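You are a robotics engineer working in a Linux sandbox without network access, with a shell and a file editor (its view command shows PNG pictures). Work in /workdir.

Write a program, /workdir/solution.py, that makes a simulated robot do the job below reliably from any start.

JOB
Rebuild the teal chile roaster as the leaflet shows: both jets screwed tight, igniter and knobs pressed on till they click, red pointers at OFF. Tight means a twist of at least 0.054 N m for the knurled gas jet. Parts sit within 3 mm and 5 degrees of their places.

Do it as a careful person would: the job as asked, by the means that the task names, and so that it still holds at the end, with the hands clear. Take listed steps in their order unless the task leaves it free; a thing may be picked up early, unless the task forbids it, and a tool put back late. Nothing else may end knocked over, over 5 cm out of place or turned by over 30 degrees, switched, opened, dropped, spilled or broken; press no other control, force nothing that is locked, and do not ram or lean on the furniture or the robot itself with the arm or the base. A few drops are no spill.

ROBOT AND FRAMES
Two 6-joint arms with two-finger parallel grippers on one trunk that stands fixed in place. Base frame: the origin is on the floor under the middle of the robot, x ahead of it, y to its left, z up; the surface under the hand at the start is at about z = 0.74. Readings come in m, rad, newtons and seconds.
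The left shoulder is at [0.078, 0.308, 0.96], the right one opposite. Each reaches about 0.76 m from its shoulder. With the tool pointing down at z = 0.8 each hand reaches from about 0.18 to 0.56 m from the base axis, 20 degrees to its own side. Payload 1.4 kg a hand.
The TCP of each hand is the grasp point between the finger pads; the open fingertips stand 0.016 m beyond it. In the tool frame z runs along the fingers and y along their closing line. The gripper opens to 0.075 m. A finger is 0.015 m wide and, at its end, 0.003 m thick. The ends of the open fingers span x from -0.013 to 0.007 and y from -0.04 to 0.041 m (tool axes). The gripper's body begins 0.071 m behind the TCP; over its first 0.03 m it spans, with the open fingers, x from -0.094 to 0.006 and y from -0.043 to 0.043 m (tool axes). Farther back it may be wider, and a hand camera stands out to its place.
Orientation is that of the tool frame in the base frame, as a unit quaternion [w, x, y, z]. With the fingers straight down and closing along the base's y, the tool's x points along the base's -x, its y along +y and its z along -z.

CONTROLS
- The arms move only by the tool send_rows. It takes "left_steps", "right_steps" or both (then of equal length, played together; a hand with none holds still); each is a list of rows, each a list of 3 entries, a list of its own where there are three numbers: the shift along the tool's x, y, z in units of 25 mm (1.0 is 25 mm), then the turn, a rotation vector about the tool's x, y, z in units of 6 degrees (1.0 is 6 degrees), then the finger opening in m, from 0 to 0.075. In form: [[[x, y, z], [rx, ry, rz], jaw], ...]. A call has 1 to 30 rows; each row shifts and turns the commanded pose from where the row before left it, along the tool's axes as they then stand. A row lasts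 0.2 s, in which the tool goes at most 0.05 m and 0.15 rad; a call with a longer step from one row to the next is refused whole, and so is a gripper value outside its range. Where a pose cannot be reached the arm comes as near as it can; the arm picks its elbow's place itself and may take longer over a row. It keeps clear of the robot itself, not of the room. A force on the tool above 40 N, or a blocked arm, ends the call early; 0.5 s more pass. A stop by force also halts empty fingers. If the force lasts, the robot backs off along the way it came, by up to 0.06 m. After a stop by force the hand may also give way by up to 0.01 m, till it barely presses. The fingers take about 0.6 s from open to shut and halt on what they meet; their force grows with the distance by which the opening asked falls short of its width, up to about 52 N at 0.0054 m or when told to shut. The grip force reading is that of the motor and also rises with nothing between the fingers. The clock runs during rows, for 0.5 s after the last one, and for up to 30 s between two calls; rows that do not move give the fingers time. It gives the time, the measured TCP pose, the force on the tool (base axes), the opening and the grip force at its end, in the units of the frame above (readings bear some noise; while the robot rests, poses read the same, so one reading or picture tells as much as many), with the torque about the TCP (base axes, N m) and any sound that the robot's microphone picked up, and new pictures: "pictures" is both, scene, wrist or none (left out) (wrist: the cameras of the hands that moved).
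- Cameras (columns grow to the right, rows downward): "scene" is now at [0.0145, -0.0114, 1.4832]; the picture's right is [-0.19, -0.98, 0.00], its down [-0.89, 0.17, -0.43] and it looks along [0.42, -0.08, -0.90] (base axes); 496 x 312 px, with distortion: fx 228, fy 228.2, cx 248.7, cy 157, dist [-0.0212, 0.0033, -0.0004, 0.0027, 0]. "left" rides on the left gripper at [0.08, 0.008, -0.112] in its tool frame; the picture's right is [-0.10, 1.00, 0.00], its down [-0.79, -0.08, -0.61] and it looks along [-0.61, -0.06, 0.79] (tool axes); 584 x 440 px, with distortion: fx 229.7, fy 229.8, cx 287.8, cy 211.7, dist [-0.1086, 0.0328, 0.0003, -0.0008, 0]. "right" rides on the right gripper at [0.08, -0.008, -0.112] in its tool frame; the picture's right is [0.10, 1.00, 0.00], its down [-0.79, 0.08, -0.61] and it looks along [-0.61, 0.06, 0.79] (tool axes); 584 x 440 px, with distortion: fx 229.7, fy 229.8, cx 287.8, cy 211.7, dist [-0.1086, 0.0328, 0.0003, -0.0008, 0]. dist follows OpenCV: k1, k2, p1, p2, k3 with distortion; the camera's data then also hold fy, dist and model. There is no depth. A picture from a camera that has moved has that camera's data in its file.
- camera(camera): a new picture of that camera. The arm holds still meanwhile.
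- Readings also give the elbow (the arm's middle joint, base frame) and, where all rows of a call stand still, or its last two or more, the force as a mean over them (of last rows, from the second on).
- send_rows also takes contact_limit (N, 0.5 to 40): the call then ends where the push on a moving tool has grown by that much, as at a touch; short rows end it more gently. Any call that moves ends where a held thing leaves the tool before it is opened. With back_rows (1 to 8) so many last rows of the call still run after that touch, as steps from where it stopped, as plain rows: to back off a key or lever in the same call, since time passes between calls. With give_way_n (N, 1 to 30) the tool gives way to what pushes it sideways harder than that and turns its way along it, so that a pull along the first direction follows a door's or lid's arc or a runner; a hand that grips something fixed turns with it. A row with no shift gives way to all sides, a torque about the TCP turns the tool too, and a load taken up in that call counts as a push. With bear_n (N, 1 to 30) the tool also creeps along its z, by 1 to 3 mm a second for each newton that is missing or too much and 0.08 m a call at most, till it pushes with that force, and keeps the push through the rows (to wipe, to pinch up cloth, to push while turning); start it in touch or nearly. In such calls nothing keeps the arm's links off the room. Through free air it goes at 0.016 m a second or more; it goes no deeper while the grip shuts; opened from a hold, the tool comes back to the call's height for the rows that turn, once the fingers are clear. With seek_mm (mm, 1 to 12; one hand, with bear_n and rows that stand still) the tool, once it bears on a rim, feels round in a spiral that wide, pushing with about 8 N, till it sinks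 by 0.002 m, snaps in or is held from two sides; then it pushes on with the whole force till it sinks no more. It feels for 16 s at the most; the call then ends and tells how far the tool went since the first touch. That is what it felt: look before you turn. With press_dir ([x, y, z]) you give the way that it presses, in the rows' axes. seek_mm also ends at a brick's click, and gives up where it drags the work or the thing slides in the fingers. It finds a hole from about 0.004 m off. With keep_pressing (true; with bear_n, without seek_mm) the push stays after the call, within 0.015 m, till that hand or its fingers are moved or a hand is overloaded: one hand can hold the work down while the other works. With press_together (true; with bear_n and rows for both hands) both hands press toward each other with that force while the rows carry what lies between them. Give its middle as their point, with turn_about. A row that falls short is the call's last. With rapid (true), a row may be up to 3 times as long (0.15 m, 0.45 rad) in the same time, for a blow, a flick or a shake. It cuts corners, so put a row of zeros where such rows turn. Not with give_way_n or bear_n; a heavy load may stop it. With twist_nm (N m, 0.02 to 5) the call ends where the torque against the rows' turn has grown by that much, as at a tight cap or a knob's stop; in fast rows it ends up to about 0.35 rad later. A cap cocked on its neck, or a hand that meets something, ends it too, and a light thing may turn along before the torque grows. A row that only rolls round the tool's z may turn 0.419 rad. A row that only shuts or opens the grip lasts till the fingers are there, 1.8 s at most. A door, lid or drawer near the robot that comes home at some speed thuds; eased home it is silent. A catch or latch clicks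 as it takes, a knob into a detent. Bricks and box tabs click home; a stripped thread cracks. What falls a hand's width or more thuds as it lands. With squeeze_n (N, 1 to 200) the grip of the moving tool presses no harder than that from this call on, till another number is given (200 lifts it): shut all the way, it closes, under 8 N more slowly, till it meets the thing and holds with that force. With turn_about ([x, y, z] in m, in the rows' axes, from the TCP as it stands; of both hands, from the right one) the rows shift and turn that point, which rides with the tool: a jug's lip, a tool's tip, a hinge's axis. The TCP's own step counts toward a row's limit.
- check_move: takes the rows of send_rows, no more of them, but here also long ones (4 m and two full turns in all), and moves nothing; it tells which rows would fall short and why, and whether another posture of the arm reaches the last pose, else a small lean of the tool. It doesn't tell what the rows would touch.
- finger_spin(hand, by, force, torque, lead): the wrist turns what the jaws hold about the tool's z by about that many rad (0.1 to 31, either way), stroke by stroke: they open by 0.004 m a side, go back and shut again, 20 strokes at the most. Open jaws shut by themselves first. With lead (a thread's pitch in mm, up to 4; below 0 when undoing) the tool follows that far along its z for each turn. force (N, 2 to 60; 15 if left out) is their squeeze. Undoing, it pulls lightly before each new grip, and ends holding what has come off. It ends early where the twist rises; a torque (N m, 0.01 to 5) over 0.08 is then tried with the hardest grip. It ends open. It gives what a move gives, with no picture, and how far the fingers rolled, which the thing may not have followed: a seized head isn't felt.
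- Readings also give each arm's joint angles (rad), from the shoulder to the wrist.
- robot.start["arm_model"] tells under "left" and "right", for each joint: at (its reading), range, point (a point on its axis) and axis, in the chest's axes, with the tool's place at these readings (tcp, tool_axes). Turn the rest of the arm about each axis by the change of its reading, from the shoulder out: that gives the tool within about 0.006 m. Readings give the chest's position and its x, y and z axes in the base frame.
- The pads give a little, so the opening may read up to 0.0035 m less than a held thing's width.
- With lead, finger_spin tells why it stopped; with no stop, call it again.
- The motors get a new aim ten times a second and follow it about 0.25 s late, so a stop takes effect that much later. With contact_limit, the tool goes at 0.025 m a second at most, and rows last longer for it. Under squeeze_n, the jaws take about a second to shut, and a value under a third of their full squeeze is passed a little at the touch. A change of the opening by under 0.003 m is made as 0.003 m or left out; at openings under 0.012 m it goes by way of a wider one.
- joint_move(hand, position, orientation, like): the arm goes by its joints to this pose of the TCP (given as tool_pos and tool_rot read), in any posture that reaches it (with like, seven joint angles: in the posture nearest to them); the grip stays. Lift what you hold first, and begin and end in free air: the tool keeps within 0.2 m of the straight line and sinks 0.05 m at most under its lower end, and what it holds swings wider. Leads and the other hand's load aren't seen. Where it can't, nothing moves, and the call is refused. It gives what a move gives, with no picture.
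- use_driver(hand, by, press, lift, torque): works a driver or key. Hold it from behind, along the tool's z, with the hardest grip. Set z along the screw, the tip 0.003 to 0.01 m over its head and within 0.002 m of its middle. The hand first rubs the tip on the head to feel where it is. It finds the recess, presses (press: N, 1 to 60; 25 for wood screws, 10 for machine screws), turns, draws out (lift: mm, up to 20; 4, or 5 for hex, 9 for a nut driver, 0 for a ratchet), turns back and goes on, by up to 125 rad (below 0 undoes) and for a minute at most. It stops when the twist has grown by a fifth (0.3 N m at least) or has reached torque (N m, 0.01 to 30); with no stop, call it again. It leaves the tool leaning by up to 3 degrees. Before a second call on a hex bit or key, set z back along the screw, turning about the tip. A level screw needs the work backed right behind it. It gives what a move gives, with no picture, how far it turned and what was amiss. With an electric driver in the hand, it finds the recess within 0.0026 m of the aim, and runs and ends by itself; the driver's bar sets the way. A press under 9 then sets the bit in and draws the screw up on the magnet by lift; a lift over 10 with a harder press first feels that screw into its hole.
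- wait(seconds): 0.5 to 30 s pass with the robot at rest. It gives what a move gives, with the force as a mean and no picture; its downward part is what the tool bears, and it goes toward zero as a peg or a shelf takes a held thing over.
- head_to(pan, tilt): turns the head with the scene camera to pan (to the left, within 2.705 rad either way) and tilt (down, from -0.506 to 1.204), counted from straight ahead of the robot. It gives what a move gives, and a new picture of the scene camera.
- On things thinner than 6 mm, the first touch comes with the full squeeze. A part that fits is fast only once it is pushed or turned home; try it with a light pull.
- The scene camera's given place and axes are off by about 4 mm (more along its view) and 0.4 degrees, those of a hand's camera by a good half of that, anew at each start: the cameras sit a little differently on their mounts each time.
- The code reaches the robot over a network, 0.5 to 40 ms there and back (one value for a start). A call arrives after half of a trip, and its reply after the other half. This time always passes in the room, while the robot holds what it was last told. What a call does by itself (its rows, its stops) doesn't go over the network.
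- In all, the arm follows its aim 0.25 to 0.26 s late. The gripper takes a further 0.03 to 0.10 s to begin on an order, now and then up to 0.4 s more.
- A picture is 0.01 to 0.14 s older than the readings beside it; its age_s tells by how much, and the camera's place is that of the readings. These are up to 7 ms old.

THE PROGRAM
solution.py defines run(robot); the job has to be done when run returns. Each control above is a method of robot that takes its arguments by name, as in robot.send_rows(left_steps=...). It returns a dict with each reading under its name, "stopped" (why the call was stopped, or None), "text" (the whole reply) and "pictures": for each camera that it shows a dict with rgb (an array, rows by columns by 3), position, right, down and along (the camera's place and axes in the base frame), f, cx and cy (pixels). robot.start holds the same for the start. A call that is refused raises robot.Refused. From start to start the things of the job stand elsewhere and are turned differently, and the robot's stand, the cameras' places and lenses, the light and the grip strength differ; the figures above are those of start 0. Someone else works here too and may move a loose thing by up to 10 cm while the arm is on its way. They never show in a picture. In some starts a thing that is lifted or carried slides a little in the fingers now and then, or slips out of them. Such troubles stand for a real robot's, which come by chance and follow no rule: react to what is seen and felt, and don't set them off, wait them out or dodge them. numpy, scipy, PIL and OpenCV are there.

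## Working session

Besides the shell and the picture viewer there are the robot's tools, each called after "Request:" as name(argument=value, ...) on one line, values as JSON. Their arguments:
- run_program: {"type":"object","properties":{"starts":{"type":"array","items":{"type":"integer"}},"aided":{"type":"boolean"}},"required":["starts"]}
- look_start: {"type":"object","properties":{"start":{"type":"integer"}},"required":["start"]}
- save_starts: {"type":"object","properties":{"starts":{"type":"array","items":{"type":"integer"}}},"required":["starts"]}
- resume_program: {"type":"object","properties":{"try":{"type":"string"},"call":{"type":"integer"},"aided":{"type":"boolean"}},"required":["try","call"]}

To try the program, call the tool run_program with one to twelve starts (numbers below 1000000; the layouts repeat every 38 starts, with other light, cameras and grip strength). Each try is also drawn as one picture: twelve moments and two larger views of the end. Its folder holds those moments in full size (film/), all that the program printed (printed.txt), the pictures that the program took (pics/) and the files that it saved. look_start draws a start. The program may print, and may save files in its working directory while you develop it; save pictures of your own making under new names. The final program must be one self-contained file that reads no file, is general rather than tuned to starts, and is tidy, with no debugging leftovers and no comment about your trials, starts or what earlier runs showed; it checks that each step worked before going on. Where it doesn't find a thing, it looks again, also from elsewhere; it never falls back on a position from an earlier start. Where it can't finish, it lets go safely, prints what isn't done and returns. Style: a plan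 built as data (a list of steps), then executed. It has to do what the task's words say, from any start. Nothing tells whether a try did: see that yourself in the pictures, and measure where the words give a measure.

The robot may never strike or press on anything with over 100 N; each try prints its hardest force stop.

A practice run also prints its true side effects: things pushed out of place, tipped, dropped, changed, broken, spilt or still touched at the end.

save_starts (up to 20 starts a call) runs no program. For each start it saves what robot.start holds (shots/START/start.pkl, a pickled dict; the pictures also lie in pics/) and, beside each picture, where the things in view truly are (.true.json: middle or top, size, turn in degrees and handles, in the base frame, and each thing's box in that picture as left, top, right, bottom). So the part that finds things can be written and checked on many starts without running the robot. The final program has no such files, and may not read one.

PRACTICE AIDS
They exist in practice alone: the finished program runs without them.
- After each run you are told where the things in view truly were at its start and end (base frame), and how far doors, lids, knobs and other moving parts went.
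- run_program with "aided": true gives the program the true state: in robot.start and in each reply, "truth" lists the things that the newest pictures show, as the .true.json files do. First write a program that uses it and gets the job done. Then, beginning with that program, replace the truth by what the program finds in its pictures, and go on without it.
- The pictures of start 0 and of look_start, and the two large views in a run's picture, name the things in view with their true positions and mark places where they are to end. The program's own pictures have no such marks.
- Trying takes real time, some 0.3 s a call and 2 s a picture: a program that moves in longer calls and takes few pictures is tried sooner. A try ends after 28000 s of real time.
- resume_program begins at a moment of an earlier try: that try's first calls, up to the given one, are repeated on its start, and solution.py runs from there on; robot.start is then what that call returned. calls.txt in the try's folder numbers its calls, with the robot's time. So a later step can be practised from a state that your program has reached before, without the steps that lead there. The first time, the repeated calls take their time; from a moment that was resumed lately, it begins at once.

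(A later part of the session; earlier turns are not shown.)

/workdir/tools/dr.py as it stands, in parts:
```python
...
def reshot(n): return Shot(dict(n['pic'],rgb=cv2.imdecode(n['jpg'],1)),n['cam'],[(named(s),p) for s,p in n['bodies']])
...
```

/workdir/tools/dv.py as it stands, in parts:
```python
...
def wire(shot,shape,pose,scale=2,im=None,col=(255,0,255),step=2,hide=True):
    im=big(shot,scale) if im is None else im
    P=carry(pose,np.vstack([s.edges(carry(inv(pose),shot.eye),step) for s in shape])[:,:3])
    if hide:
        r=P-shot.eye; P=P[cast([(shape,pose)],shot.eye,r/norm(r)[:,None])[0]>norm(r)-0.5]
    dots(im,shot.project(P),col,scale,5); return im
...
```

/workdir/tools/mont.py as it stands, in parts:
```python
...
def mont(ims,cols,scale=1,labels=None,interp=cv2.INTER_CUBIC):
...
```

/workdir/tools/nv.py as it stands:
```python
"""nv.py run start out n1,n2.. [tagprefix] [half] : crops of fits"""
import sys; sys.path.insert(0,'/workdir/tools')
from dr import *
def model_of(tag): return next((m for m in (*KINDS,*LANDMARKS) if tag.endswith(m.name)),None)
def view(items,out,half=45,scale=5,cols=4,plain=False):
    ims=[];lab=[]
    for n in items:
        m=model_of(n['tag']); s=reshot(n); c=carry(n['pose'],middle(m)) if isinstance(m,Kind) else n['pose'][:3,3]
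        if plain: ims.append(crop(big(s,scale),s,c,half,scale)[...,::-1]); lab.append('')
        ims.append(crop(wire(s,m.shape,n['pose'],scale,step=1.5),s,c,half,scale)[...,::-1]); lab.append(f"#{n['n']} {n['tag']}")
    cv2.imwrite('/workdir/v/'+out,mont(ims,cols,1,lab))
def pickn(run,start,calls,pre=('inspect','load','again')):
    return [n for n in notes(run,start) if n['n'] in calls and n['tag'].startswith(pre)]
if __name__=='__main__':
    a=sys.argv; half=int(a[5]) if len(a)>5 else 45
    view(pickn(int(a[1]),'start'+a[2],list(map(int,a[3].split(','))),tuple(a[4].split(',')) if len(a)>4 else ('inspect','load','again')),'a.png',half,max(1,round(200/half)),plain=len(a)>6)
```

```bash
cd /workdir; for f in runs/04[69]_start*/log.txt runs/05[234]_start*/log.txt; do grep -E "load igniter.*rel" $f | head -1 | sed -E "s/^.*load igniter \([^)]*\)//; s|^|$(echo $f | cut -d/ -f2) |" | tr -s ' ' | cut -c1-170; done | awk '$3<"s0.66"'
```

```text
046_start0 s0.38 n22 (0.0 0.0 -0.0 | 0.3 -0.1 0.0) | err [-1.7 1.4 3.3] rel [-1.9 -3. 3.3] true [-98.1 14.8 25. ] tilt 0
046_start10 s0.32 n44 (-0.2 0.1 0.0 | -0.1 -0.1 0.1) | err [0.3 0.5 0.9] rel [0.3 0.5 0.9] true [-38. 7.4 32. ] tilt 2
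046_start11 s0.24 n46 (-1.4 -0.4 -0.1 | 0.2 -0.3 -0.4) | err [ 0.1 -2.6 1.5] rel [ 2.2 -2.1 1.5] true [-105.8 1.1 19. ] tilt 2
046_start12 s0.37 n49 (0.5 -0.4 0.1 | 0.1 0.0 -0.2) | err [-0.2 -2.1 -1.3] rel [-0.7 -2. -1.3] true [-53. 12.3 27. ] tilt 1
046_start19 s0.55 n24 (0.6 -0.2 0.2 | 0.2 -0.8 -0.0) | err [-3. 0.6 0.6] rel [-0.8 -0.4 0.6] true [-96.9 -8.3 19. ] tilt 0
046_start22 s0.67 n22 (1.7 -0.2 0.3 | 0.1 0.7 0.0) | err [-4.7 0. 0.8] rel [-0.9 -0.5 0.8] true [-96.2 16.5 23. ] tilt 1
046_start23 s0.85 n17 (0.1 0.2 0.0 | -0.1 -0.1 -0.2) | err [ 2.4 -0.1 -0.4] rel [-1.1 1.4 -0.4] true [-66.3 16.5 21. ] tilt 2
046_start27 s0.31 n52 (-1.9 0.0 -0.4 | 0.0 0.1 -0.1) | err [-0.2 -0.3 0.7] rel [ 1.8 -1.9 0.7] true [-105.8 1.1 20. ] tilt 2
046_start29 s0.34 n45 (0.9 -0.0 0.2 | -0.0 -0.1 0.1) | err [-3.2 -2.6 0. ] rel [-0.7 -2.1 0. ] true [-102.7 5.6 21. ] tilt 1
046_start33 s1.00 n30 (1.4 0.3 0.7 | -0.2 2.8 -0.1) | err [-2.9 0.9 -3.3] rel [-1.9 -0.9 -3.3] true [-97.8 -4.7 22. ] tilt 1
046_start8 s0.36 n20 (0.0 0.2 0.0 | -0.1 -0.6 -0.0) | err [-1.2 -0.2 -0.9] rel [-1.8 0.4 -0.9] true [-96.4 -12.3 22. ] tilt 1
049_start10 s0.39 n44 (-0.3 0.3 -0.0 | -0.1 -0.1 0.2) | err [ 0.3 1.7 -0.2] rel [-0.2 1.7 -0.2] true [-45.8 2.2 31. ] tilt 2
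049_start11 s0.24 n48 (0.1 -0.4 0.1 | 0.2 -0.2 -0.6) | err [-0.9 -0.7 2.8] rel [ 1.7 -0.8 2.8] true [-98.7 0.7 26. ] tilt 2
049_start12 s0.47 n52 (0.9 -0.4 0.2 | 0.2 0.1 -0.6) | err [ 0.1 -2.3 -4. ] rel [ 0.1 -2.9 -4. ] true [-47.9 12. 30. ] tilt 1
049_start22 s0.65 n22 (1.2 -0.1 0.0 | 0.4 0.7 -0.0) | err [-4.4 0.5 0.5] rel [-1.1 0.6 0.5] true [-94.2 20.1 33. ] tilt 1
049_start23 s0.79 n17 (0.3 0.1 -0.0 | -0.1 -0.5 -0.2) | err [1.7 1.6 1.4] rel [0.1 0. 1.4] true [-59. 19.4 22. ] tilt 0
049_start30 s0.76 n23 (0.0 0.1 -0.2 | -0.1 0.8 0.0) | err [-1.6 1.4 1.6] rel [-2.3 0.3 1.6] true [-71.7 31.8 30. ] tilt 1
049_start32 s0.18 n44 (0.1 0.3 -0.1 | -0.1 0.4 0.3) | err [-1.1 2.5 -6.3] rel [-0.1 -1.7 -6.3] true [-100.9 4.1 27. ] tilt 180
049_start33 s0.33 n43 (-1.5 -0.0 -0.2 | 0.0 -0.2 -0.1) | err [-4.6 -1.4 0.6] rel [-0.9 1. 0.6] true [-45.7 -7. 25. ] tilt 1
049_start35 s0.45 n20 (-0.2 -0.3 0.0 | 0.0 -0.5 -0.0) | err [-0.1 -0. 2.4] rel [-1.6 -0.6 2.4] true [-102.2 9.5 23. ] tilt 0
049_start37 s0.65 n19 (0.0 -0.0 0.0 | 0.2 0.1 0.0) | err [-4.1 0.4 1.9] rel [-2.6 -0.4 1.9] true [-74. 25.6 18. ] tilt 1
052_start10 s0.29 n42 (-0.4 0.1 -0.1 | -0.1 -0.1 0.2) | err [-2. 1.9 0.6] rel [ 0.5 -0.1 0.6] true [-100.7 -1.8 21. ] tilt 0
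052_start11 s0.34 n46 (0.7 -0.0 0.5 | -0.0 -0.3 0.1) | err [-3. -5.2 3.9] rel [ 1.8 -5.5 3.9] true [-104.2 4.3 16. ] tilt 15
052_start19 s0.55 n22 (1.5 -0.1 0.3 | 0.0 -0.0 0.0) | err [-5.7 -0.3 1.4] rel [-0.8 -0.4 1.4] true [-94.4 -9.2 21. ] tilt 0
052_start22 s0.67 n23 (1.4 -0.1 0.3 | 0.2 -0.5 -0.0) | err [-7.4 -0.7 1.6] rel [-2.2 -1.8 1.6] true [-94.1 9.5 20. ] tilt 1
052_start23 s0.80 n19 (0.5 0.0 0.1 | 0.1 0.3 0.1) | err [-1.3 4. 0.5] rel [0.2 0.2 0.5] true [-55.3 13.2 16. ] tilt 2
052_start24 s0.34 n52 (0.9 -0.3 0.4 | 0.0 -0.3 0.0) | err [-2.8 -2.2 -0. ] rel [-0.4 -2.1 -0. ] true [-48.1 4.2 20. ] tilt 2
052_start27 s0.03 n42 (-1.4 -0.0 -0.4 | 0.0 -0.0 -0.0) | err [-3.1 0.5 -4.5] rel [ 0.7 -1.1 -4.5] true [-97.8 2.7 30. ] tilt 179
052_start30 s0.79 n30 (-0.0 -0.4 0.2 | -0.8 0.1 0.2) | err [-3.2 1. 1.7] rel [-2.3 -1. 1.7] true [-72.8 26.8 21. ] tilt 1
052_start32 s0.38 n44 (0.1 -0.0 0.1 | -0.1 0.0 0.2) | err [-1.7 2.2 2.6] rel [ 1.2 -1.6 2.6] true [-99.3 -1.9 17. ] tilt 2
052_start35 s0.33 n20 (-0.6 0.3 -0.4 | -0.0 1.2 -0.0) | err [-2. 1.4 1.8] rel [-1.5 1.1 1.8] true [-97.3 8.8 22. ] tilt 1
052_start37 s0.71 n21 (1.8 0.1 0.3 | 0.1 0.7 -0.0) | err [-6.6 0.5 2. ] rel [-3.4 0.3 2. ] true [-71.6 22.3 20. ] tilt 0
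052_start8 s0.40 n24 (1.7 -0.0 0.3 | 0.0 0.4 -0.0) | err [-3.4 -2.8 2.1] rel [-1.4 -1.4 2.1] true [-97.8 -12.8 18. ] tilt 1
053_start11 s0.28 n43 (-1.9 -0.3 -0.2 | 0.2 -0.3 -0.4) | err [-3.1 -0.7 2.6] rel [ 1.4 -2.3 2.6] true [-103. 1.3 19. ] tilt 2
053_start27 s0.17 n53 (-0.2 -0.1 0.1 | 0.0 -0.1 0.0) | err [-2.4 0.8 -0.2] rel [ 0.8 -0.9 -0.2] true [-101.7 -0.4 20. ] tilt 2
053_start32 s0.36 n42 (-0.8 -0.1 -0.1 | 0.0 -0.1 -0.1) | err [-1.5 2.6 4.5] rel [ 1.3 -1.3 4.5] true [-102.3 -0.2 16. ] tilt 2
053_start5 s0.71 n24 (1.0 -0.7 0.7 | 0.4 1.0 0.6) | err [-4.9 1.4 -2.5] rel [-1.6 0.8 -2.5] true [-53. 13.3 24. ] tilt 1
054_start13 s0.34 n52 (-0.4 -0.2 0.0 | 0.0 -0.1 0.1) | err [-2.7 -0.2 -1.2] rel [-1.1 0.5 -1.2] true [-97. 0.4 21. ] tilt 1
054_start15 s0.73 n21 (0.3 0.0 0.2 | 0.1 -1.4 0.0) | err [-7. 1.3 1.5] rel [-1.9 0.7 1.5] true [-73.2 25.9 19. ] tilt 1
054_start17 s0.35 n51 (-0.7 -0.2 0.0 | 0.0 -0.2 0.0) | err [ 1.3 -0.3 3.9] rel [ 0. -1.9 3.9] true [-97.9 0.6 17. ] tilt 1
054_start2 s0.70 n20 (-0.6 -0.1 -0.1 | 0.0 0.0 0.0) | err [-5.5 0.4 1.2] rel [-3.1 -0.3 1.2] true [-73.4 25.7 20. ] tilt 1
054_start20 s0.44 n43 (0.5 -0.2 0.4 | 0.1 -0.5 -0.1) | err [-2.7 -5.1 1.3] rel [ 0.7 -3.8 1.3] true [-99.6 5.5 21. ] tilt 15
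054_start25 s0.37 n52 (-1.6 -0.2 -0.4 | 0.1 0.2 -0.3) | err [-0.9 1.6 1.1] rel [ 0.5 -0.4 1.1] true [-101.5 0.1 18. ] tilt 2
054_start26 s0.45 n20 (0.5 -0.0 -0.1 | 0.1 -0.6 0.1) | err [-0.4 -2.2 -2.1] rel [-0.4 0.8 -2.1] true [-51. 12.3 23. ] tilt 1
054_start28 s0.68 n21 (0.3 0.1 0.3 | -0.0 -1.5 0.0) | err [-4.5 3. 0.3] rel [-2.3 1. 0.3] true [-74.2 21.6 19. ] tilt 1
054_start31 s0.48 n60 (-1.3 -0.1 -0.3 | 0.0 0.1 0.1) | err [-0.6 0.5 0.6] rel [ 0.7 -0.9 0.6] true [-96.9 1.9 23. ] tilt 2
054_start4 s0.75 n19 (0.7 -0.0 0.3 | 0.1 -0.5 0.0) | err [-8.1 -1.8 1.1] rel [-2.2 -0.5 1.1] true [-75.3 28.2 20. ] tilt 1
054_start6 s0.31 n48 (2.4 -0.3 0.7 | 0.1 -0.5 -0.2) | err [-3.4 -1.3 -0.4] rel [ 0.3 -3.9 -0.4] true [-96.7 3.9 20. ] tilt 1
054_start7 s0.23 n21 (-0.0 0.1 -0.0 | -0.2 -0.1 0.0) | err [-0.4 0.5 1.8] rel [-1.4 -1.5 1.8] true [-95.9 -10.8 18. ] tilt 1
```

```bash
cd /workdir/tools; python - <<'E'
from nv import *
it=pickn(54,'start20',[436,445,455,513,537],('again','load'))+pickn(54,'start6',[460,474,484,598],('again','load'))+pickn(52,'start27',[441,450],('again','load'))
view(it,'a.png',40,4,6,plain=True)
E
```

```text
(no output)
```

View /workdir/v/a.png

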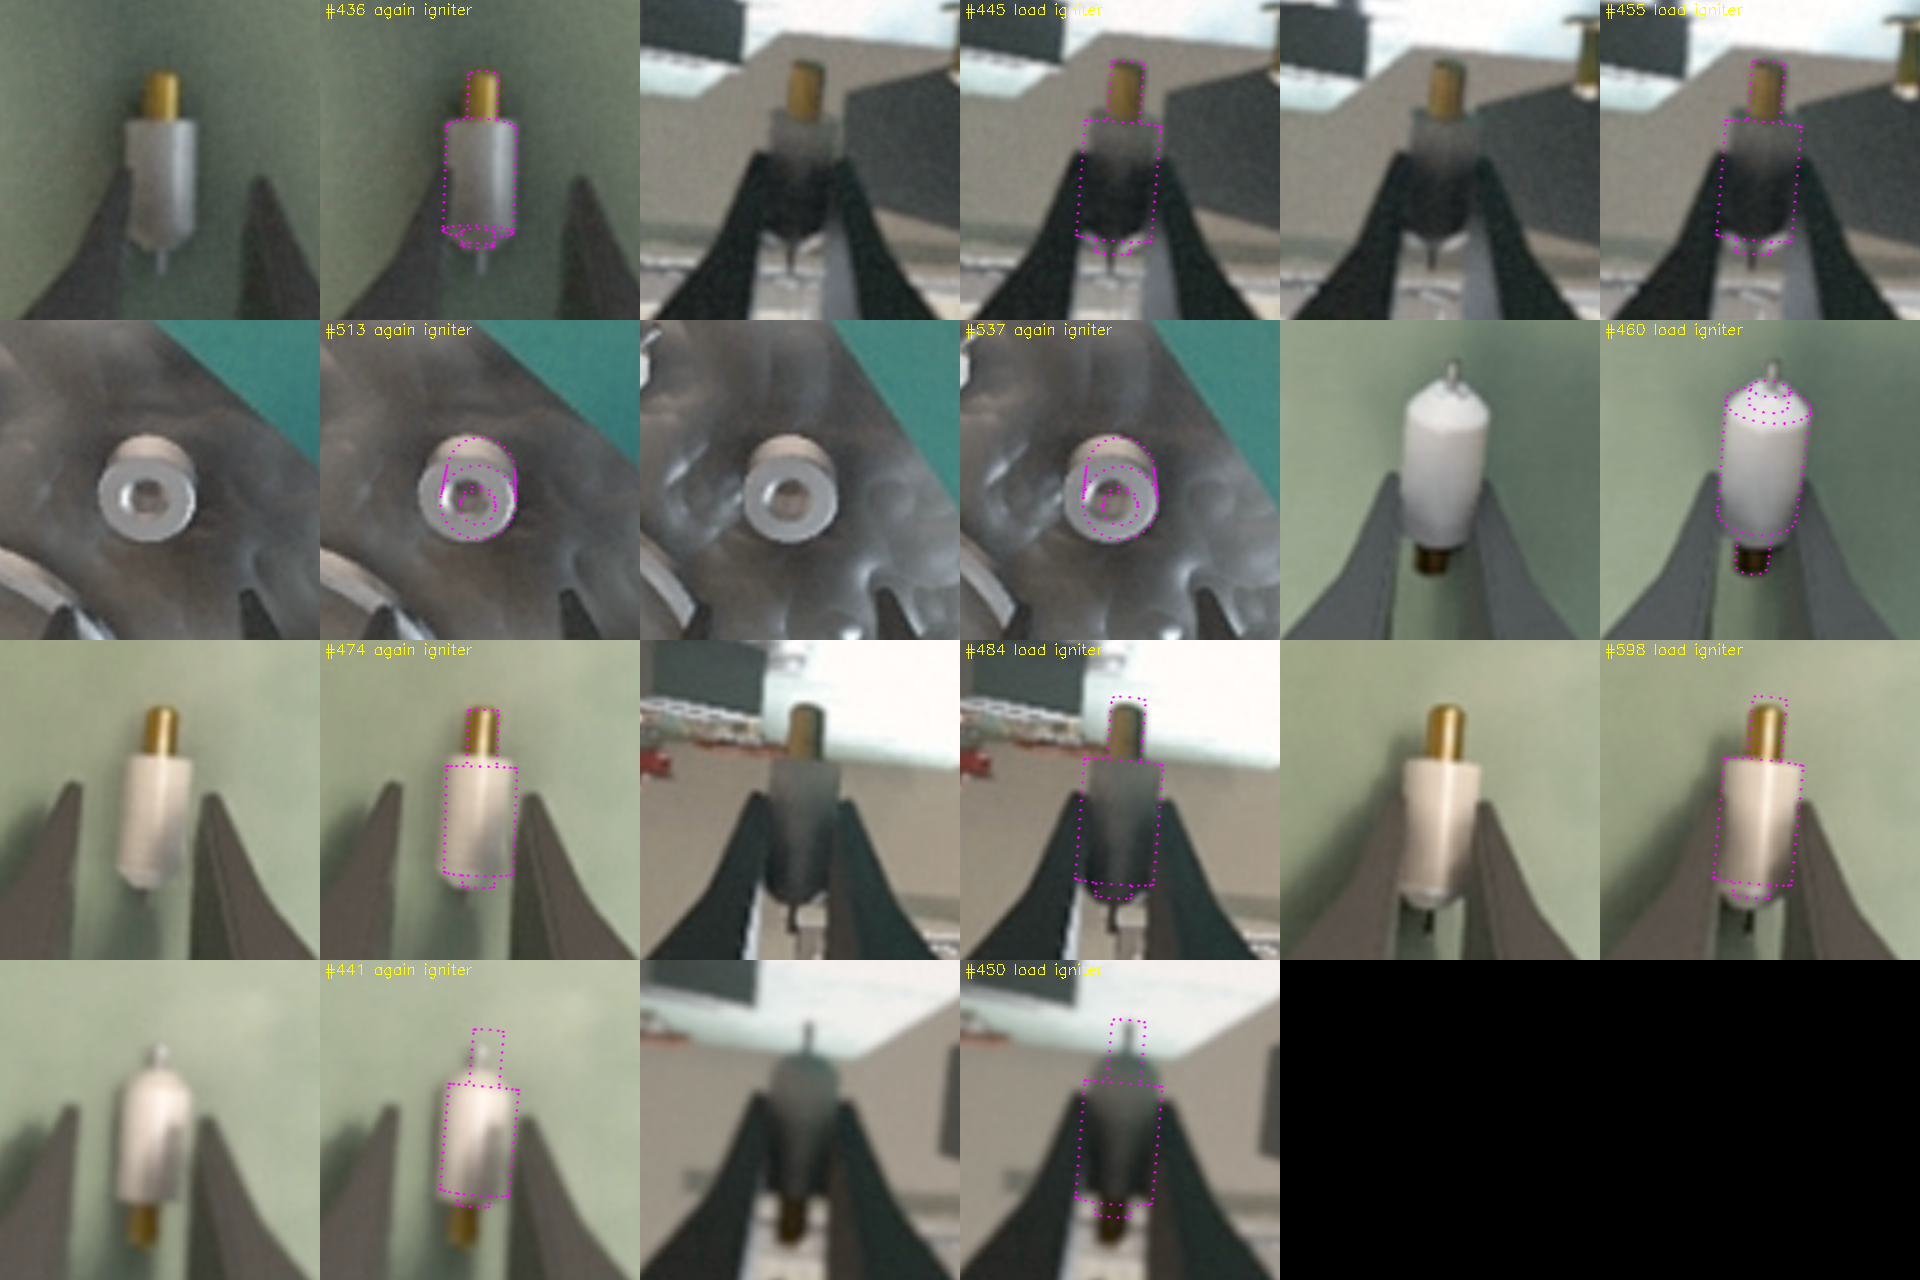

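```bash
cd /workdir; python tools/lg.py 54 20 1 101 402 | grep -v "^#[0-9]* poised" | cut -c1-185; python tools/lg.py 54 20 1 606 625 | cut -c1-185
```

```text
##### 054_start20
#101 again large flame cover s0.87 n183 | err [ 0.2 -6.5 -0.9] tilt 0
#101 again large flame ring s0.92 n122 | err [ 1.6 -8. -2.2] tilt 0
#101 again burner body s0.91 n95 | err [-0.7 -7.9 -1.4] tilt 0 dyaw 2.0
#101 again small flame cover s1.00 n72 | err [-0.8 -6.7 -1.1] tilt 0
#101 ===== seat_part screw in the left gas jet real 259 cpu 11
#101 route 7.60 right (466.2 -141.2 762.0 | yaw -0.4 tilt 0.0) (463.3 -141.2 782.8 | yaw -0.4 tilt 20.0)
#105 again gas jet s0.69 n65 | err [-8.8 -7.4 -0. ] tilt 0
#110 gripped 13.90 13.70 (0.4 -0.5 0.2 | -0.1 0.1 -0.0)
#114 load gas jet s0.67 n58 (1.2 0.3 0.3 | -0.1 0.3 0.1) | err [-5.4 -6.1 2.1] rel [-3.1 -2.4 2.1] true [ 2.7 26.2 13. ] tilt 1
#121 lowered (1.0 1.2 5.7 | 0.5 -0.4 0.0) 5.70 w13.9 bend 1.06
#129 lowered (2.0 1.5 5.4 | 0.1 -0.2 -0.0) 5.37 w13.9 bend 1.04
#137 lowered (-0.0 -0.4 5.7 | 0.5 -0.3 -0.1) 5.66 w13.9 bend 1.07
#145 lowered (1.2 3.3 5.4 | 0.3 -0.4 0.1) 5.35 w13.9 bend 1.04
#152 lowered (2.4 -1.0 5.5 | 0.2 -0.4 -0.2) 5.54 w13.9 bend 1.06
#160 lowered (3.6 1.6 5.4 | 0.2 -0.4 0.1) 5.35 w13.9 bend 1.04
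#167 lowered (-0.6 1.1 5.4 | 0.4 -0.4 0.0) 5.36 w13.9 bend 1.07
#171 load gas jet s0.74 n57 (-0.0 -0.1 -0.0 | 0.1 0.9 -0.1) | err [-4.5 -6.3 1.2] rel [-2.3 -2.6 1.2] true [ 2.7 26.2 19. ] tilt 2
#178 lowered (1.4 0.4 5.6 | 0.3 -0.3 -0.3) 5.56 w13.9 bend 1.09
#187 lowered (2.9 5.1 -1.2 | 0.4 -0.2 -0.0) -1.16 w13.9 bend 1.07
#193 inspect gas jet s0.87 n52 | err [-4.4 -2.4 1.1] rel [-1.7 1.9 1.1] true [ 6.1 29.8 0. ] tilt 0
#196 inspect gas jet s0.73 n55 | err [-3.2 -3.5 -0.9] rel [-0.3 0.8 -0.9] true [ 6.1 29.8 0. ] tilt 0
#196 confirm [ 5.6 8.3 -3.9] 2.84 -0.54
#199 inspect gas jet s0.93 n59 | err [-6.2 -3.1 1.6] rel [-3.1 1.6 1.6] true [ 6.1 29.8 0. ] tilt 0
#202 inspect gas jet s0.80 n46 | err [-2.4 -3.9 -1.9] rel [ 0.6 0.7 -1.9] true [ 6.1 29.8 0. ] tilt 0
#202 confirm [ 6.2 8.3 -4.4] 1.53 -0.47
#202 verdict False False [ 6.3 7.5 -3. ] 0
#202 TROUBLE the gas jet does not sit right
#214 study gas jet (354.6 89.6 799.2 | yaw 0.2 tilt 0.0) 1.18 | err [-3.5 -3.4 -0.8] rel [ 0. 0.8 -0.8] true [ 6.1 29.8 0. ] tilt 0
#214 route 7.69 right (512.4 -142.7 762.0 | yaw -0.5 tilt 0.0) (509.6 -143.4 782.8 | yaw 14.5 tilt 20.0)
#218 again gas jet s0.79 n56 | err [-5.2 -6.7 -0.3] tilt 0
#223 gripped 13.30 13.70 (-0.1 1.6 0.3 | 0.1 -0.2 0.0)
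#227 load gas jet s0.87 n58 (1.9 0.2 0.4 | -0.1 1.1 0.3) | err [-5.1 -5.3 0.9] rel [-1.6 -1. 0.9] true [-0.9 21.6 14. ] tilt 1
#233 lowered (0.0 -1.1 8.4 | -0.1 0.1 0.0) 8.39 w13.0 bend 1.07
#240 lowered (2.1 2.3 4.6 | 0.4 -0.1 0.1) 4.61 w13.0 bend 1.07
#246 inspect gas jet s0.27 n64 | err [ -1.6 -12. 8.4] rel [ 1. -7.9 8.4] true [ 3.4 32.2 1. ] tilt 72
#249 inspect gas jet s0.58 n61 | err [ -6.3 -11.6 6.5] rel [-3.5 -6.9 6.5] true [ 3.4 32.2 1. ] tilt 72
#249 confirm [0.2 2.9 4.5] 1.32 -0.42
#252 inspect gas jet s0.49 n60 | err [ -0.3 -10.1 10.2] rel [ 2.5 -6. 10.2] true [ 3.4 32.2 1. ] tilt 72
#255 inspect gas jet s0.34 n57 | err [ 1.2 -9.6 8.9] rel [ 4. -5.6 8.9] true [ 3.4 32.2 1. ] tilt 72
#255 confirm [3. 3.3 6.3] 1.33 0.14
#255 verdict False False [ 3.5 9.9 -2. ] 72
#255 TROUBLE the gas jet does not sit right
#267 study gas jet (367.3 87.9 799.1 | yaw -0.2 tilt 0.0) 1.18 | err [-2.8 -3.1 -0.9] rel [ 0.7 0.8 -0.9] true [17.8 26.4 0. ] tilt 0
#267 route 500.06 left (354.7 89.9 799.2 | yaw 0.2 tilt 0.0) (360.4 89.9 818.9 | yaw 0.3 tilt 20.0)
#267 TROUBLE the gas jet lies where no hand can take it
#268 TROUBLE GIVEN UP Overtime()
#270 ===== stand_back real 715 cpu 37
#271 ===== seat_part screw in the right gas jet real 718 cpu 37
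#274 missing gas knob truly [507. 233. 760.] -65.0 0
#274 missing small flame ring truly [592. 230. 753.] -90.0 0
#274 again igniter s0.85 n34 | err [-5.2 -7.4 -0. ] tilt 90
#274 route 23.09 left (367.2 88.0 799.1 | yaw -0.2 tilt 0.0) (370.2 93.1 819.5 | yaw -120.2 tilt 35.0)
#277 again gas jet s0.81 n50 | err [-2. 0.3 0.3] rel [2.1 3.8 0.3] true [17.8 26.4 0. ] tilt 0
#283 TROUBLE something is in the fingers' way
#295 study gas jet (367.2 88.4 799.3 | yaw 0.1 tilt 0.0) 1.19 | err [-4. -2.6 -0.7] rel [-0.2 1.1 -0.7] true [18.8 26.3 0. ] tilt 0
#295 route 25.68 right (367.2 88.4 799.3 | yaw 0.1 tilt 0.0) (363.3 81.7 818.7 | yaw 60.1 tilt 45.0)
#299 sight roaster s0.40 n254 (0.5 0.3 0.2 | 0.3 0.4 0.1) 1.97 | err (-4.0 -3.5 0.0 | 0.0 0.0 -0.7)
#299 again gas jet s0.71 n54 | err [-1.8 0. -2.4] rel [ 2.2 3.5 -2.4] true [18.8 26.3 0. ] tilt 0
#306 gripped 0.00 13.70 (1.9 5.1 4.8 | 1.1 -0.5 0.4)
#306 TROUBLE the fingers did not close on the part
#313 missing gas knob truly [507. 233. 760.] -65.0 0
#313 missing small flame ring truly [592. 230. 753.] -90.0 0
#313 missing gas jet truly [369. 90. 808.] -23.0 0
#313 missing gas jet truly [354. 95. 807.] -19.0 88
#322 study gas jet (365.5 86.9 799.2 | yaw -0.2 tilt 0.0) 1.28 | err [-3.6 -3.1 -0.8] rel [ 0. 0.5 -0.8] true [16.7 25.5 0. ] tilt 0
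#331 study gas jet (348.2 84.5 806.6 | yaw 74.9 tilt 90.0) 1.37 | err [-3.7 -2.8 -0.3] rel [-0.2 0.7 -0.3] true [ 2.4 32.3 -1. ] tilt 88
#331 route 490.40 right (365.6 86.9 799.2 | yaw -0.1 tilt 0.0) (360.1 88.4 819.0 | yaw 164.7 tilt 20.0)
#331 TROUBLE the gas jet lies where no hand can take it
#336 missing gas knob truly [507. 233. 760.] -65.0 0
#336 missing small flame ring truly [592. 230. 753.] -90.0 0
#336 missing gas jet truly [369. 90. 808.] -23.0 0
#345 study gas jet (365.3 87.0 799.3 | yaw -0.7 tilt 0.0) 1.25 | err [-3.8 -3. -0.7] rel [-0.3 0.5 -0.7] true [16.7 25.5 0. ] tilt 0
#345 route 486.49 right (365.3 87.0 799.3 | yaw -0.7 tilt 0.0) (359.8 88.6 819.0 | yaw 164.1 tilt 20.0)
#345 TROUBLE the gas jet lies where no hand can take it
#350 missing small flame ring truly [592. 230. 753.] -90.0 0
#350 missing gas jet truly [369. 90. 808.] -23.0 0
#350 again igniter s0.91 n33 | err [-5.1 -6.9 0. ] tilt 90
#350 again gas knob s0.59 n59 | err [-0.5 -4. 0. ] tilt 0 dyaw 1.8
#359 study gas jet (365.3 86.8 799.2 | yaw -0.9 tilt 0.0) 1.22 | err [-3.8 -3.2 -0.8] rel [-0.4 0.2 -0.8] true [16.7 25.5 0. ] tilt 0
#359 route 491.94 right (365.3 86.8 799.2 | yaw -0.9 tilt 0.0) (359.9 88.4 819.0 | yaw 163.8 tilt 20.0)
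#359 TROUBLE the gas jet lies where no hand can take it
#364 missing small flame ring truly [592. 230. 753.] -90.0 0
#364 missing gas jet truly [369. 90. 808.] -23.0 0
#364 again igniter s0.85 n34 | err [-4.8 -6.9 0. ] tilt 90
#364 again gas knob s0.58 n59 | err [ 0.1 -3.9 0. ] tilt 0 dyaw 3.4
#373 study gas jet (365.7 87.1 799.2 | yaw 0.0 tilt 0.0) 1.38 | err [-3.4 -2.9 -0.8] rel [-0.1 0.4 -0.8] true [16.7 25.5 0. ] tilt 0
#373 route 490.93 right (365.7 87.1 799.2 | yaw 0.0 tilt 0.0) (360.2 88.6 819.0 | yaw 164.9 tilt 20.0)
#373 TROUBLE the gas jet lies where no hand can take it
#378 missing small flame ring truly [592. 230. 753.] -90.0 0
#378 missing gas jet truly [369. 90. 808.] -23.0 0
#378 again igniter s0.85 n33 | err [-5. -6.9 0. ] tilt 90
#378 again gas knob s0.58 n59 | err [-0. -3.8 0. ] tilt 0 dyaw 2.0
#387 study gas jet (365.5 87.1 799.3 | yaw -0.4 tilt 0.0) 1.23 | err [-3.6 -2.9 -0.7] rel [-0.4 0.3 -0.7] true [16.7 25.5 0. ] tilt 0
#387 route 484.72 right (365.5 87.1 799.3 | yaw -0.4 tilt 0.0) (360.0 88.6 819.0 | yaw 164.4 tilt 20.0)
#387 TROUBLE the gas jet lies where no hand can take it
#392 missing small flame ring truly [592. 230. 753.] -90.0 0
#392 missing gas jet truly [369. 90. 808.] -23.0 0
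#392 again igniter s0.79 n33 | err [-4.8 -7.1 -0.1] tilt 90
#392 again gas knob s0.69 n57 | err [ 0.6 -3.1 0. ] tilt 0 dyaw 0.1
#401 study gas jet (365.8 87.2 799.3 | yaw 0.1 tilt 0.0) 1.27 | err [-3.3 -2.8 -0.7] rel [-0. 0.3 -0.7] true [16.7 25.5 0. ] tilt 0
#401 route 488.17 right (365.8 87.2 799.3 | yaw 0.1 tilt 0.0) (360.3 88.6 819.0 | yaw 165.0 tilt 20.0)
#401 TROUBLE the gas jet lies where no hand can take it
#401 TROUBLE GIVEN UP Trouble('the gas jet lies where no hand can take it')
#401 ===== stand_back real 1093 cpu 136
#402 ===== seat_part press in the igniter real 1103 cpu 136
##### 054_start20
#606 inspect burner body s0.70 n186 | err [-2. -2.3 -1.2] rel [ 0.4 0. -1.2] true [ 1.4 -0.8 0.5] tilt 0 dyaw -0.6
#606 confirm [ 1.8 -0.8 -0.7] 0.06 0.07
#606 verdict True True [ 1.4 -0.8 0.5] 0
#606 ===== seat_part set on the large flame ring real 1592 cpu 177
#606 route 388.91 left (760.7 404.6 746.0 | yaw -1.6 tilt 0.0) (730.3 441.2 766.0 | yaw 28.4 tilt 55.0)
#606 TROUBLE the large flame ring lies where no hand can take it
#611 missing large flame ring truly [755. 410. 753.] -104.0 0
#611 missing small flame ring truly [592. 230. 753.] -90.0 0
#611 again large flame cover s0.90 n221 | err [ 2.1 -2.5 -0.7] tilt 0
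#611 route 384.45 left (758.8 406.6 746.0 | yaw -1.7 tilt 0.0) (728.4 443.2 766.0 | yaw 28.3 tilt 55.0)
#611 TROUBLE the large flame ring lies where no hand can take it
#616 missing large flame ring truly [755. 410. 753.] -104.0 0
#616 missing small flame ring truly [592. 230. 753.] -90.0 0
#616 again large flame cover s0.85 n248 | err [ 2.5 -3.6 -0.4] tilt 0
#616 route 384.17 left (759.2 404.8 746.0 | yaw -1.9 tilt 0.0) (729.0 441.5 766.0 | yaw 28.1 tilt 55.0)
#616 TROUBLE the large flame ring lies where no hand can take it
#621 missing large flame ring truly [755. 410. 753.] -104.0 0
#621 missing small flame ring truly [592. 230. 753.] -90.0 0
#621 again large flame cover s0.85 n240 | err [ 2.4 -3.5 -0.4] tilt 0
#621 route 382.73 left (758.8 404.8 746.0 | yaw -2.0 tilt 0.0) (728.7 441.6 766.0 | yaw 28.0 tilt 55.0)
#621 TROUBLE the large flame ring lies where no hand can take it
```

```bash
cd /workdir; python tools/lg.py 54 13 1 320 486 | grep -v "^#[0-9]* poised" | cut -c1-185
```

```text
##### 054_start13
#320 ===== seat_part screw in the right gas jet real 844 cpu 27
#320 route 254.86 right (386.1 -21.9 806.5 | yaw 105.4 tilt 90.0) (382.9 -22.5 818.5 | yaw -148.1 tilt 24.8)
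#320 rake 10.01 (378.7 -10.1 822.5 | yaw 0.0 tilt 0.0) (-40.5 -11.2 0.0 | yaw 0.0 tilt 0.0)
#324 again gas jet s0.82 n67 | err [-1. 1.3 -0.3] rel [ 1.2 0.6 -0.3] true [29.6 -1.5 -1. ] tilt 90
#331 again gas jet s0.54 n66 | err [-2.3 1.9 -0.3] rel [-0.3 1.4 -0.3] true [ -2.6 -11.4 -1. ] tilt 90
#331 route 100.60 right (352.7 -27.5 806.6 | yaw 112.1 tilt 90.0) (349.8 -20.6 818.8 | yaw 0.0 tilt 0.0)
#334 again gas jet s0.54 n60 | err [-1.6 2.1 -0.3] rel [ 0.6 1.6 -0.3] true [ -2.6 -11.4 -1. ] tilt 90
#341 gripped 15.00 13.70 (0.7 0.3 0.8 | 0.0 -0.0 0.0)
#342 station 80.60 False (280.0 -234.0 747.3 | yaw -90.0 tilt 90.0)
#346 load gas jet s0.52 n54 (-3.1 -0.5 -0.4 | 0.0 -1.0 -0.2) | err [-2.9 -5.9 0.4] tilt 92
#349 lowered (0.1 -0.2 -0.3 | -0.0 0.1 0.1) -0.25 w15.0 bend 2.38
#352 route 25.60 right (280.0 -234.2 747.3 | yaw -89.9 tilt 90.0) (280.1 -252.2 756.7 | yaw -89.9 tilt 35.0)
#355 again gas jet s0.64 n58 | err [-4.6 -4.6 0.3] tilt 90
#361 gripped 15.00 13.70 (0.5 0.5 1.7 | 0.3 -0.1 0.0)
#365 sight roaster s0.49 n359 (1.0 -0.3 0.8 | 0.2 -0.1 0.1) 1.52 | err (-2.4 0.5 0.0 | 0.0 0.0 0.4)
#365 load gas jet s0.34 n58 (-2.2 -0.3 -0.3 | -0.0 0.5 -0.0) | err [-1.3 -0.8 0.4] rel [ 0.9 -1.1 0.4] true [ 5.3 -21.7 19. ] tilt 90
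#371 lowered (-0.8 1.8 1.8 | 0.5 -0.0 0.4) 1.85 w15.0 bend 2.28
#377 inspect gas jet s0.30 n57 | err [-11.9 -26.3 5.8] rel [ -7.5 -27.5 5.8] true [ 3.1 3.2 -1. ] tilt 90
#380 inspect gas jet s0.17 n62 | err [ -7.6 -21.4 7. ] rel [ -3.6 -22.4 7. ] true [ 3.1 3.2 -1. ] tilt 90
#383 inspect gas jet s0.19 n59 | err [ -5.3 -29.4 8.3] rel [ -0.8 -30. 8.3] true [ 3.1 3.2 -1. ] tilt 90
#386 inspect gas jet s0.43 n59 | err [-11.9 -25.7 4.6] rel [ -7.7 -26.8 4.6] true [ 3.1 3.2 -1. ] tilt 90
#386 confirm [-4.3 -1.1 0.6] 1.56 0.19
#386 verdict False False [ 3.2 25.5 -4. ] 90
#386 TROUBLE the gas jet does not sit right
#397 study gas jet (365.2 -10.1 806.3 | yaw 165.4 tilt 89.9) 1.49 | err [-1.6 -0.1 -0.6] rel [ 0.4 -0.5 -0.6] true [ 3.1 3.2 -1. ] tilt 90
#397 route 826.62 right (365.2 -10.1 806.3 | yaw 165.4 tilt 89.9) (364.3 -16.2 816.9 | yaw -115.5 tilt 38.2)
#397 rake 11.02 (366.8 -12.1 822.3 | yaw 90.0 tilt 0.0) (0.2 -20.0 0.0 | yaw 0.0 tilt 0.0)
#400 again gas jet s0.74 n69 | err [-0.6 0.6 -0.3] rel [ 1.4 0.5 -0.3] true [ 3.1 3.2 -1. ] tilt 90
#406 again gas jet s0.64 n55 | err [-2. 0.4 -0.3] rel [-0.2 0.2 -0.3] true [ 4.5 -12.8 -1. ] tilt 90
#406 route 196.33 right (365.0 -24.4 806.6 | yaw 174.3 tilt 90.0) (355.1 -23.4 820.0 | yaw -5.7 tilt 25.0)
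#406 rake 6.91 (366.4 -26.5 822.6 | yaw 0.0 tilt 0.0) (-0.8 -8.0 0.0 | yaw 0.0 tilt 0.0)
#409 again gas jet s0.69 n62 | err [-3.3 0.2 -0.3] rel [-1.4 -0.1 -0.3] true [ 4.5 -12.8 -1. ] tilt 90
#417 again gas jet s0.35 n64 | err [-12.8 -9.6 -0.3] rel [-10.1 -10.6 -0.3] true [11. -7.2 -1. ] tilt 90
#417 route 82.52 right (361.0 -30.0 806.6 | yaw 169.7 tilt 90.0) (347.7 -27.6 818.4 | yaw 169.7 tilt 30.0)
#420 again gas jet s0.38 n49 | err [ -7.9 -12. -1.3] rel [ -4.8 -12.7 -1.3] true [11. -7.2 -1. ] tilt 90
#420 TROUBLE the gas jet is not where it was
#425 missing small flame cover truly [341. 360. 747.] -17.0 0
#425 missing gas jet truly [366. -19. 807.] 44.0 90
#425 again igniter s0.89 n22 | err [-1.5 -2.4 0. ] tilt 90
#425 again gas knob s0.81 n62 | err [-1.5 2.3 0. ] tilt 11 dyaw 1.0
#434 study gas jet (370.0 -25.7 806.5 | yaw 134.7 tilt 90.0) 1.33 | err [-1.6 -1. -0.4] rel [ 0.1 -1.1 -0.4] true [11. -7.2 -1. ] tilt 90
#434 route 252.72 right (370.0 -25.7 806.5 | yaw 134.7 tilt 90.0) (369.9 -21.0 818.6 | yaw 98.2 tilt 15.8)
#434 rake 5.21 (370.4 -23.3 822.5 | yaw 0.0 tilt 0.0) (5.7 5.6 0.0 | yaw 0.0 tilt 0.0)
#437 again gas jet s0.78 n50 | err [-2.3 -0. -0.3] rel [-0.8 -0.3 -0.3] true [11. -7.2 -1. ] tilt 90
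#444 again gas jet s0.98 n61 | err [-2.4 -0.2 -0.3] rel [-0.7 -0.5 -0.3] true [18.4 0.5 -1. ] tilt 90
#444 route 100.60 right (377.0 -18.1 806.6 | yaw 132.6 tilt 90.0) (372.0 -12.6 818.8 | yaw 0.0 tilt 0.0)
#447 again gas jet s0.88 n65 | err [-2.3 0.4 -0.3] rel [-0.6 0. -0.3] true [18.4 0.5 -1. ] tilt 90
#451 gripped 13.20 13.70 (0.5 -0.9 -0.5 | -0.2 0.3 0.2)
#452 station 80.60 False (280.0 -234.0 747.3 | yaw -90.0 tilt 90.0)
#456 load gas jet s0.81 n57 (-0.3 0.1 0.2 | 0.0 0.5 -0.0) | err [-2.2 -3.1 -0.3] tilt 91
#460 lowered (-2.9 -0.9 -1.6 | -0.3 0.5 0.1) -1.56 w13.2 bend 2.38
#463 route 25.60 right (276.9 -234.7 747.3 | yaw -89.9 tilt 90.0) (277.0 -252.7 756.7 | yaw -89.9 tilt 35.0)
#466 again gas jet s0.88 n59 | err [-3.1 -3.4 0.3] tilt 90
#472 gripped 13.20 13.70 (0.2 1.2 1.4 | 0.5 -0.3 -0.3)
#474 TROUBLE GIVEN UP Overtime()
#476 ===== stand_back real 1279 cpu 76
#479 load gas jet s0.97 n40 (-1.5 0.0 -0.2 | 0.1 0.3 -0.2) | err [-3.3 -3.4 1. ] tilt 90
#482 lowered (0.7 -0.4 -0.0 | -0.0 0.1 -0.1) -0.01 w13.2 bend 2.28
#486 ===== seat_part press in the igniter real 1309 cpu 76
```

```bash
cd /workdir; python tools/lg.py 54 20 2 0 30 | cut -c1-185 | head -24;  python tools/lg.py 54 20 2 110 116 | cut -c1-185; python tools/lg.py 54 20 2 275 278 | cut -c1-185; grep -h "gripped .* 13.70" runs/05[234]*/log.txt runs/04[69]*/log.txt | awk '{print $4}' | sort -n | uniq -c | tr -s ' \n' ' '; cd tools; python - <<'E'
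from nv import *
it=pickn(54,'start20',[114,277,299,193],('sight roaster',))
ims=[]
for n in it:
    s=reshot(n); 
    ims.append(wire(s,ROASTER.shape,n['pose'],2,step=3)[...,::-1])
cv2.imwrite('/workdir/v/a.png',mont(ims,2,0.8,[str(n['n']) for n in it]))
E
```

```text
##### 054_start20
#0 ===== get_bearings real 0 cpu 0
#3 overview roaster (644.3 47.2 799.2 | yaw -0.0 tilt 0.2) s0.50 n453 | err (-644.7 -60.0 0.0 | 0.0 0.0 0.0)
#3 overview board (620.3 323.6 739.9 | yaw -0.0 tilt 0.1) s0.89 n153 
#3 overview stand (494.2 -255.4 739.9 | yaw -0.2 tilt 0.0) s0.98 n80 
#5 fingers (322.2 302.5 909.5 | yaw 64.6 tilt 0.1) s0.96 n96 [ 0.9 -1.7 -1.2] 
#8 sight roaster s0.86 n371 (7.4 6.8 4.9 | 2.9 -1.8 -1.4) 2.58 | err (-0.4 -12.8 0.0 | 0.0 0.0 -0.0)
#8 sight stand s0.93 n84 (-5.4 3.5 0.5 | 0.0 0.1 -0.8) 0.99 
#11 fingers (319.0 -298.3 909.3 | yaw 37.8 tilt 0.5) s0.90 n96 [ 1.3 -0.3 -3. ] 
#14 sight roaster s0.77 n392 (-1.9 -0.6 -23.3 | -1.5 3.8 0.2) 4.39 | err (0.9 -7.4 0.0 | 0.0 0.0 -0.1)
#14 sight board s0.46 n117 (4.4 12.7 4.0 | 0.9 0.1 -0.3) 6.98 
#14 ===== bring_roaster real 40 cpu 3
#18 sight roaster s0.69 n364 (-0.0 -1.0 1.2 | 0.0 0.2 0.1) 0.71 | err (0.4 -4.4 0.0 | 0.0 0.0 0.0)
#18 sight stand s0.95 n129 (-0.3 4.8 0.1 | 0.0 0.0 0.0) 0.74 
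#22 reached (0.0 0.2 -0.3 | 0.1 -0.0 -0.1)
#23 gripped 17.70 18.80 (-0.3 -0.2 -0.5 | 0.0 0.0 -0.1)
##### 054_start20
#110 gripped 13.90 13.70 (0.4 -0.5 0.2 | -0.1 0.1 -0.0)
#111 station 4.67 True (350.1 82.8 803.0 | yaw 51.5 tilt 0.0)
#114 sight roaster s0.64 n287 (-0.9 -4.0 2.6 | 0.0 0.6 -0.1) 5.51 | err (-2.9 -2.0 0.0 | 0.0 0.0 -0.5)
#114 load gas jet (349.7 82.9 815.1 | yaw 51.5 tilt 0.4) s0.67 n58 (1.2 0.3 0.3 | -0.1 0.3 0.1) | err [-5.4 -6.1 2.1] rel [-3.1 -2.4 2.1] true [ 2.7 26.2 13. ] tilt 1
##### 054_start20
#277 sight roaster s0.81 n348 (-1.7 0.9 -1.6 | -0.2 0.1 -0.2) 6.34 | err (-3.8 -3.7 0.0 | 0.0 0.0 -0.7)
#277 sight stand s0.99 n146 (0.3 1.3 -0.5 | 0.1 -0.1 -0.1) 2.04 
#277 again gas jet (368.5 91.5 800.3 | yaw -2.3 tilt 3.5) s0.81 n50 | err [-2. 0.3 0.3] rel [2.1 3.8 0.3] true [17.8 26.4 0. ] tilt 0
 1 0.00 4 12.90 19 13.00 21 13.10 19 13.20 19 13.30 9 13.40 9 13.50 8 13.60 16 13.70 33 13.90 36 14.00 21 14.10 2 15.00 2 16.40 1 24.80 
```

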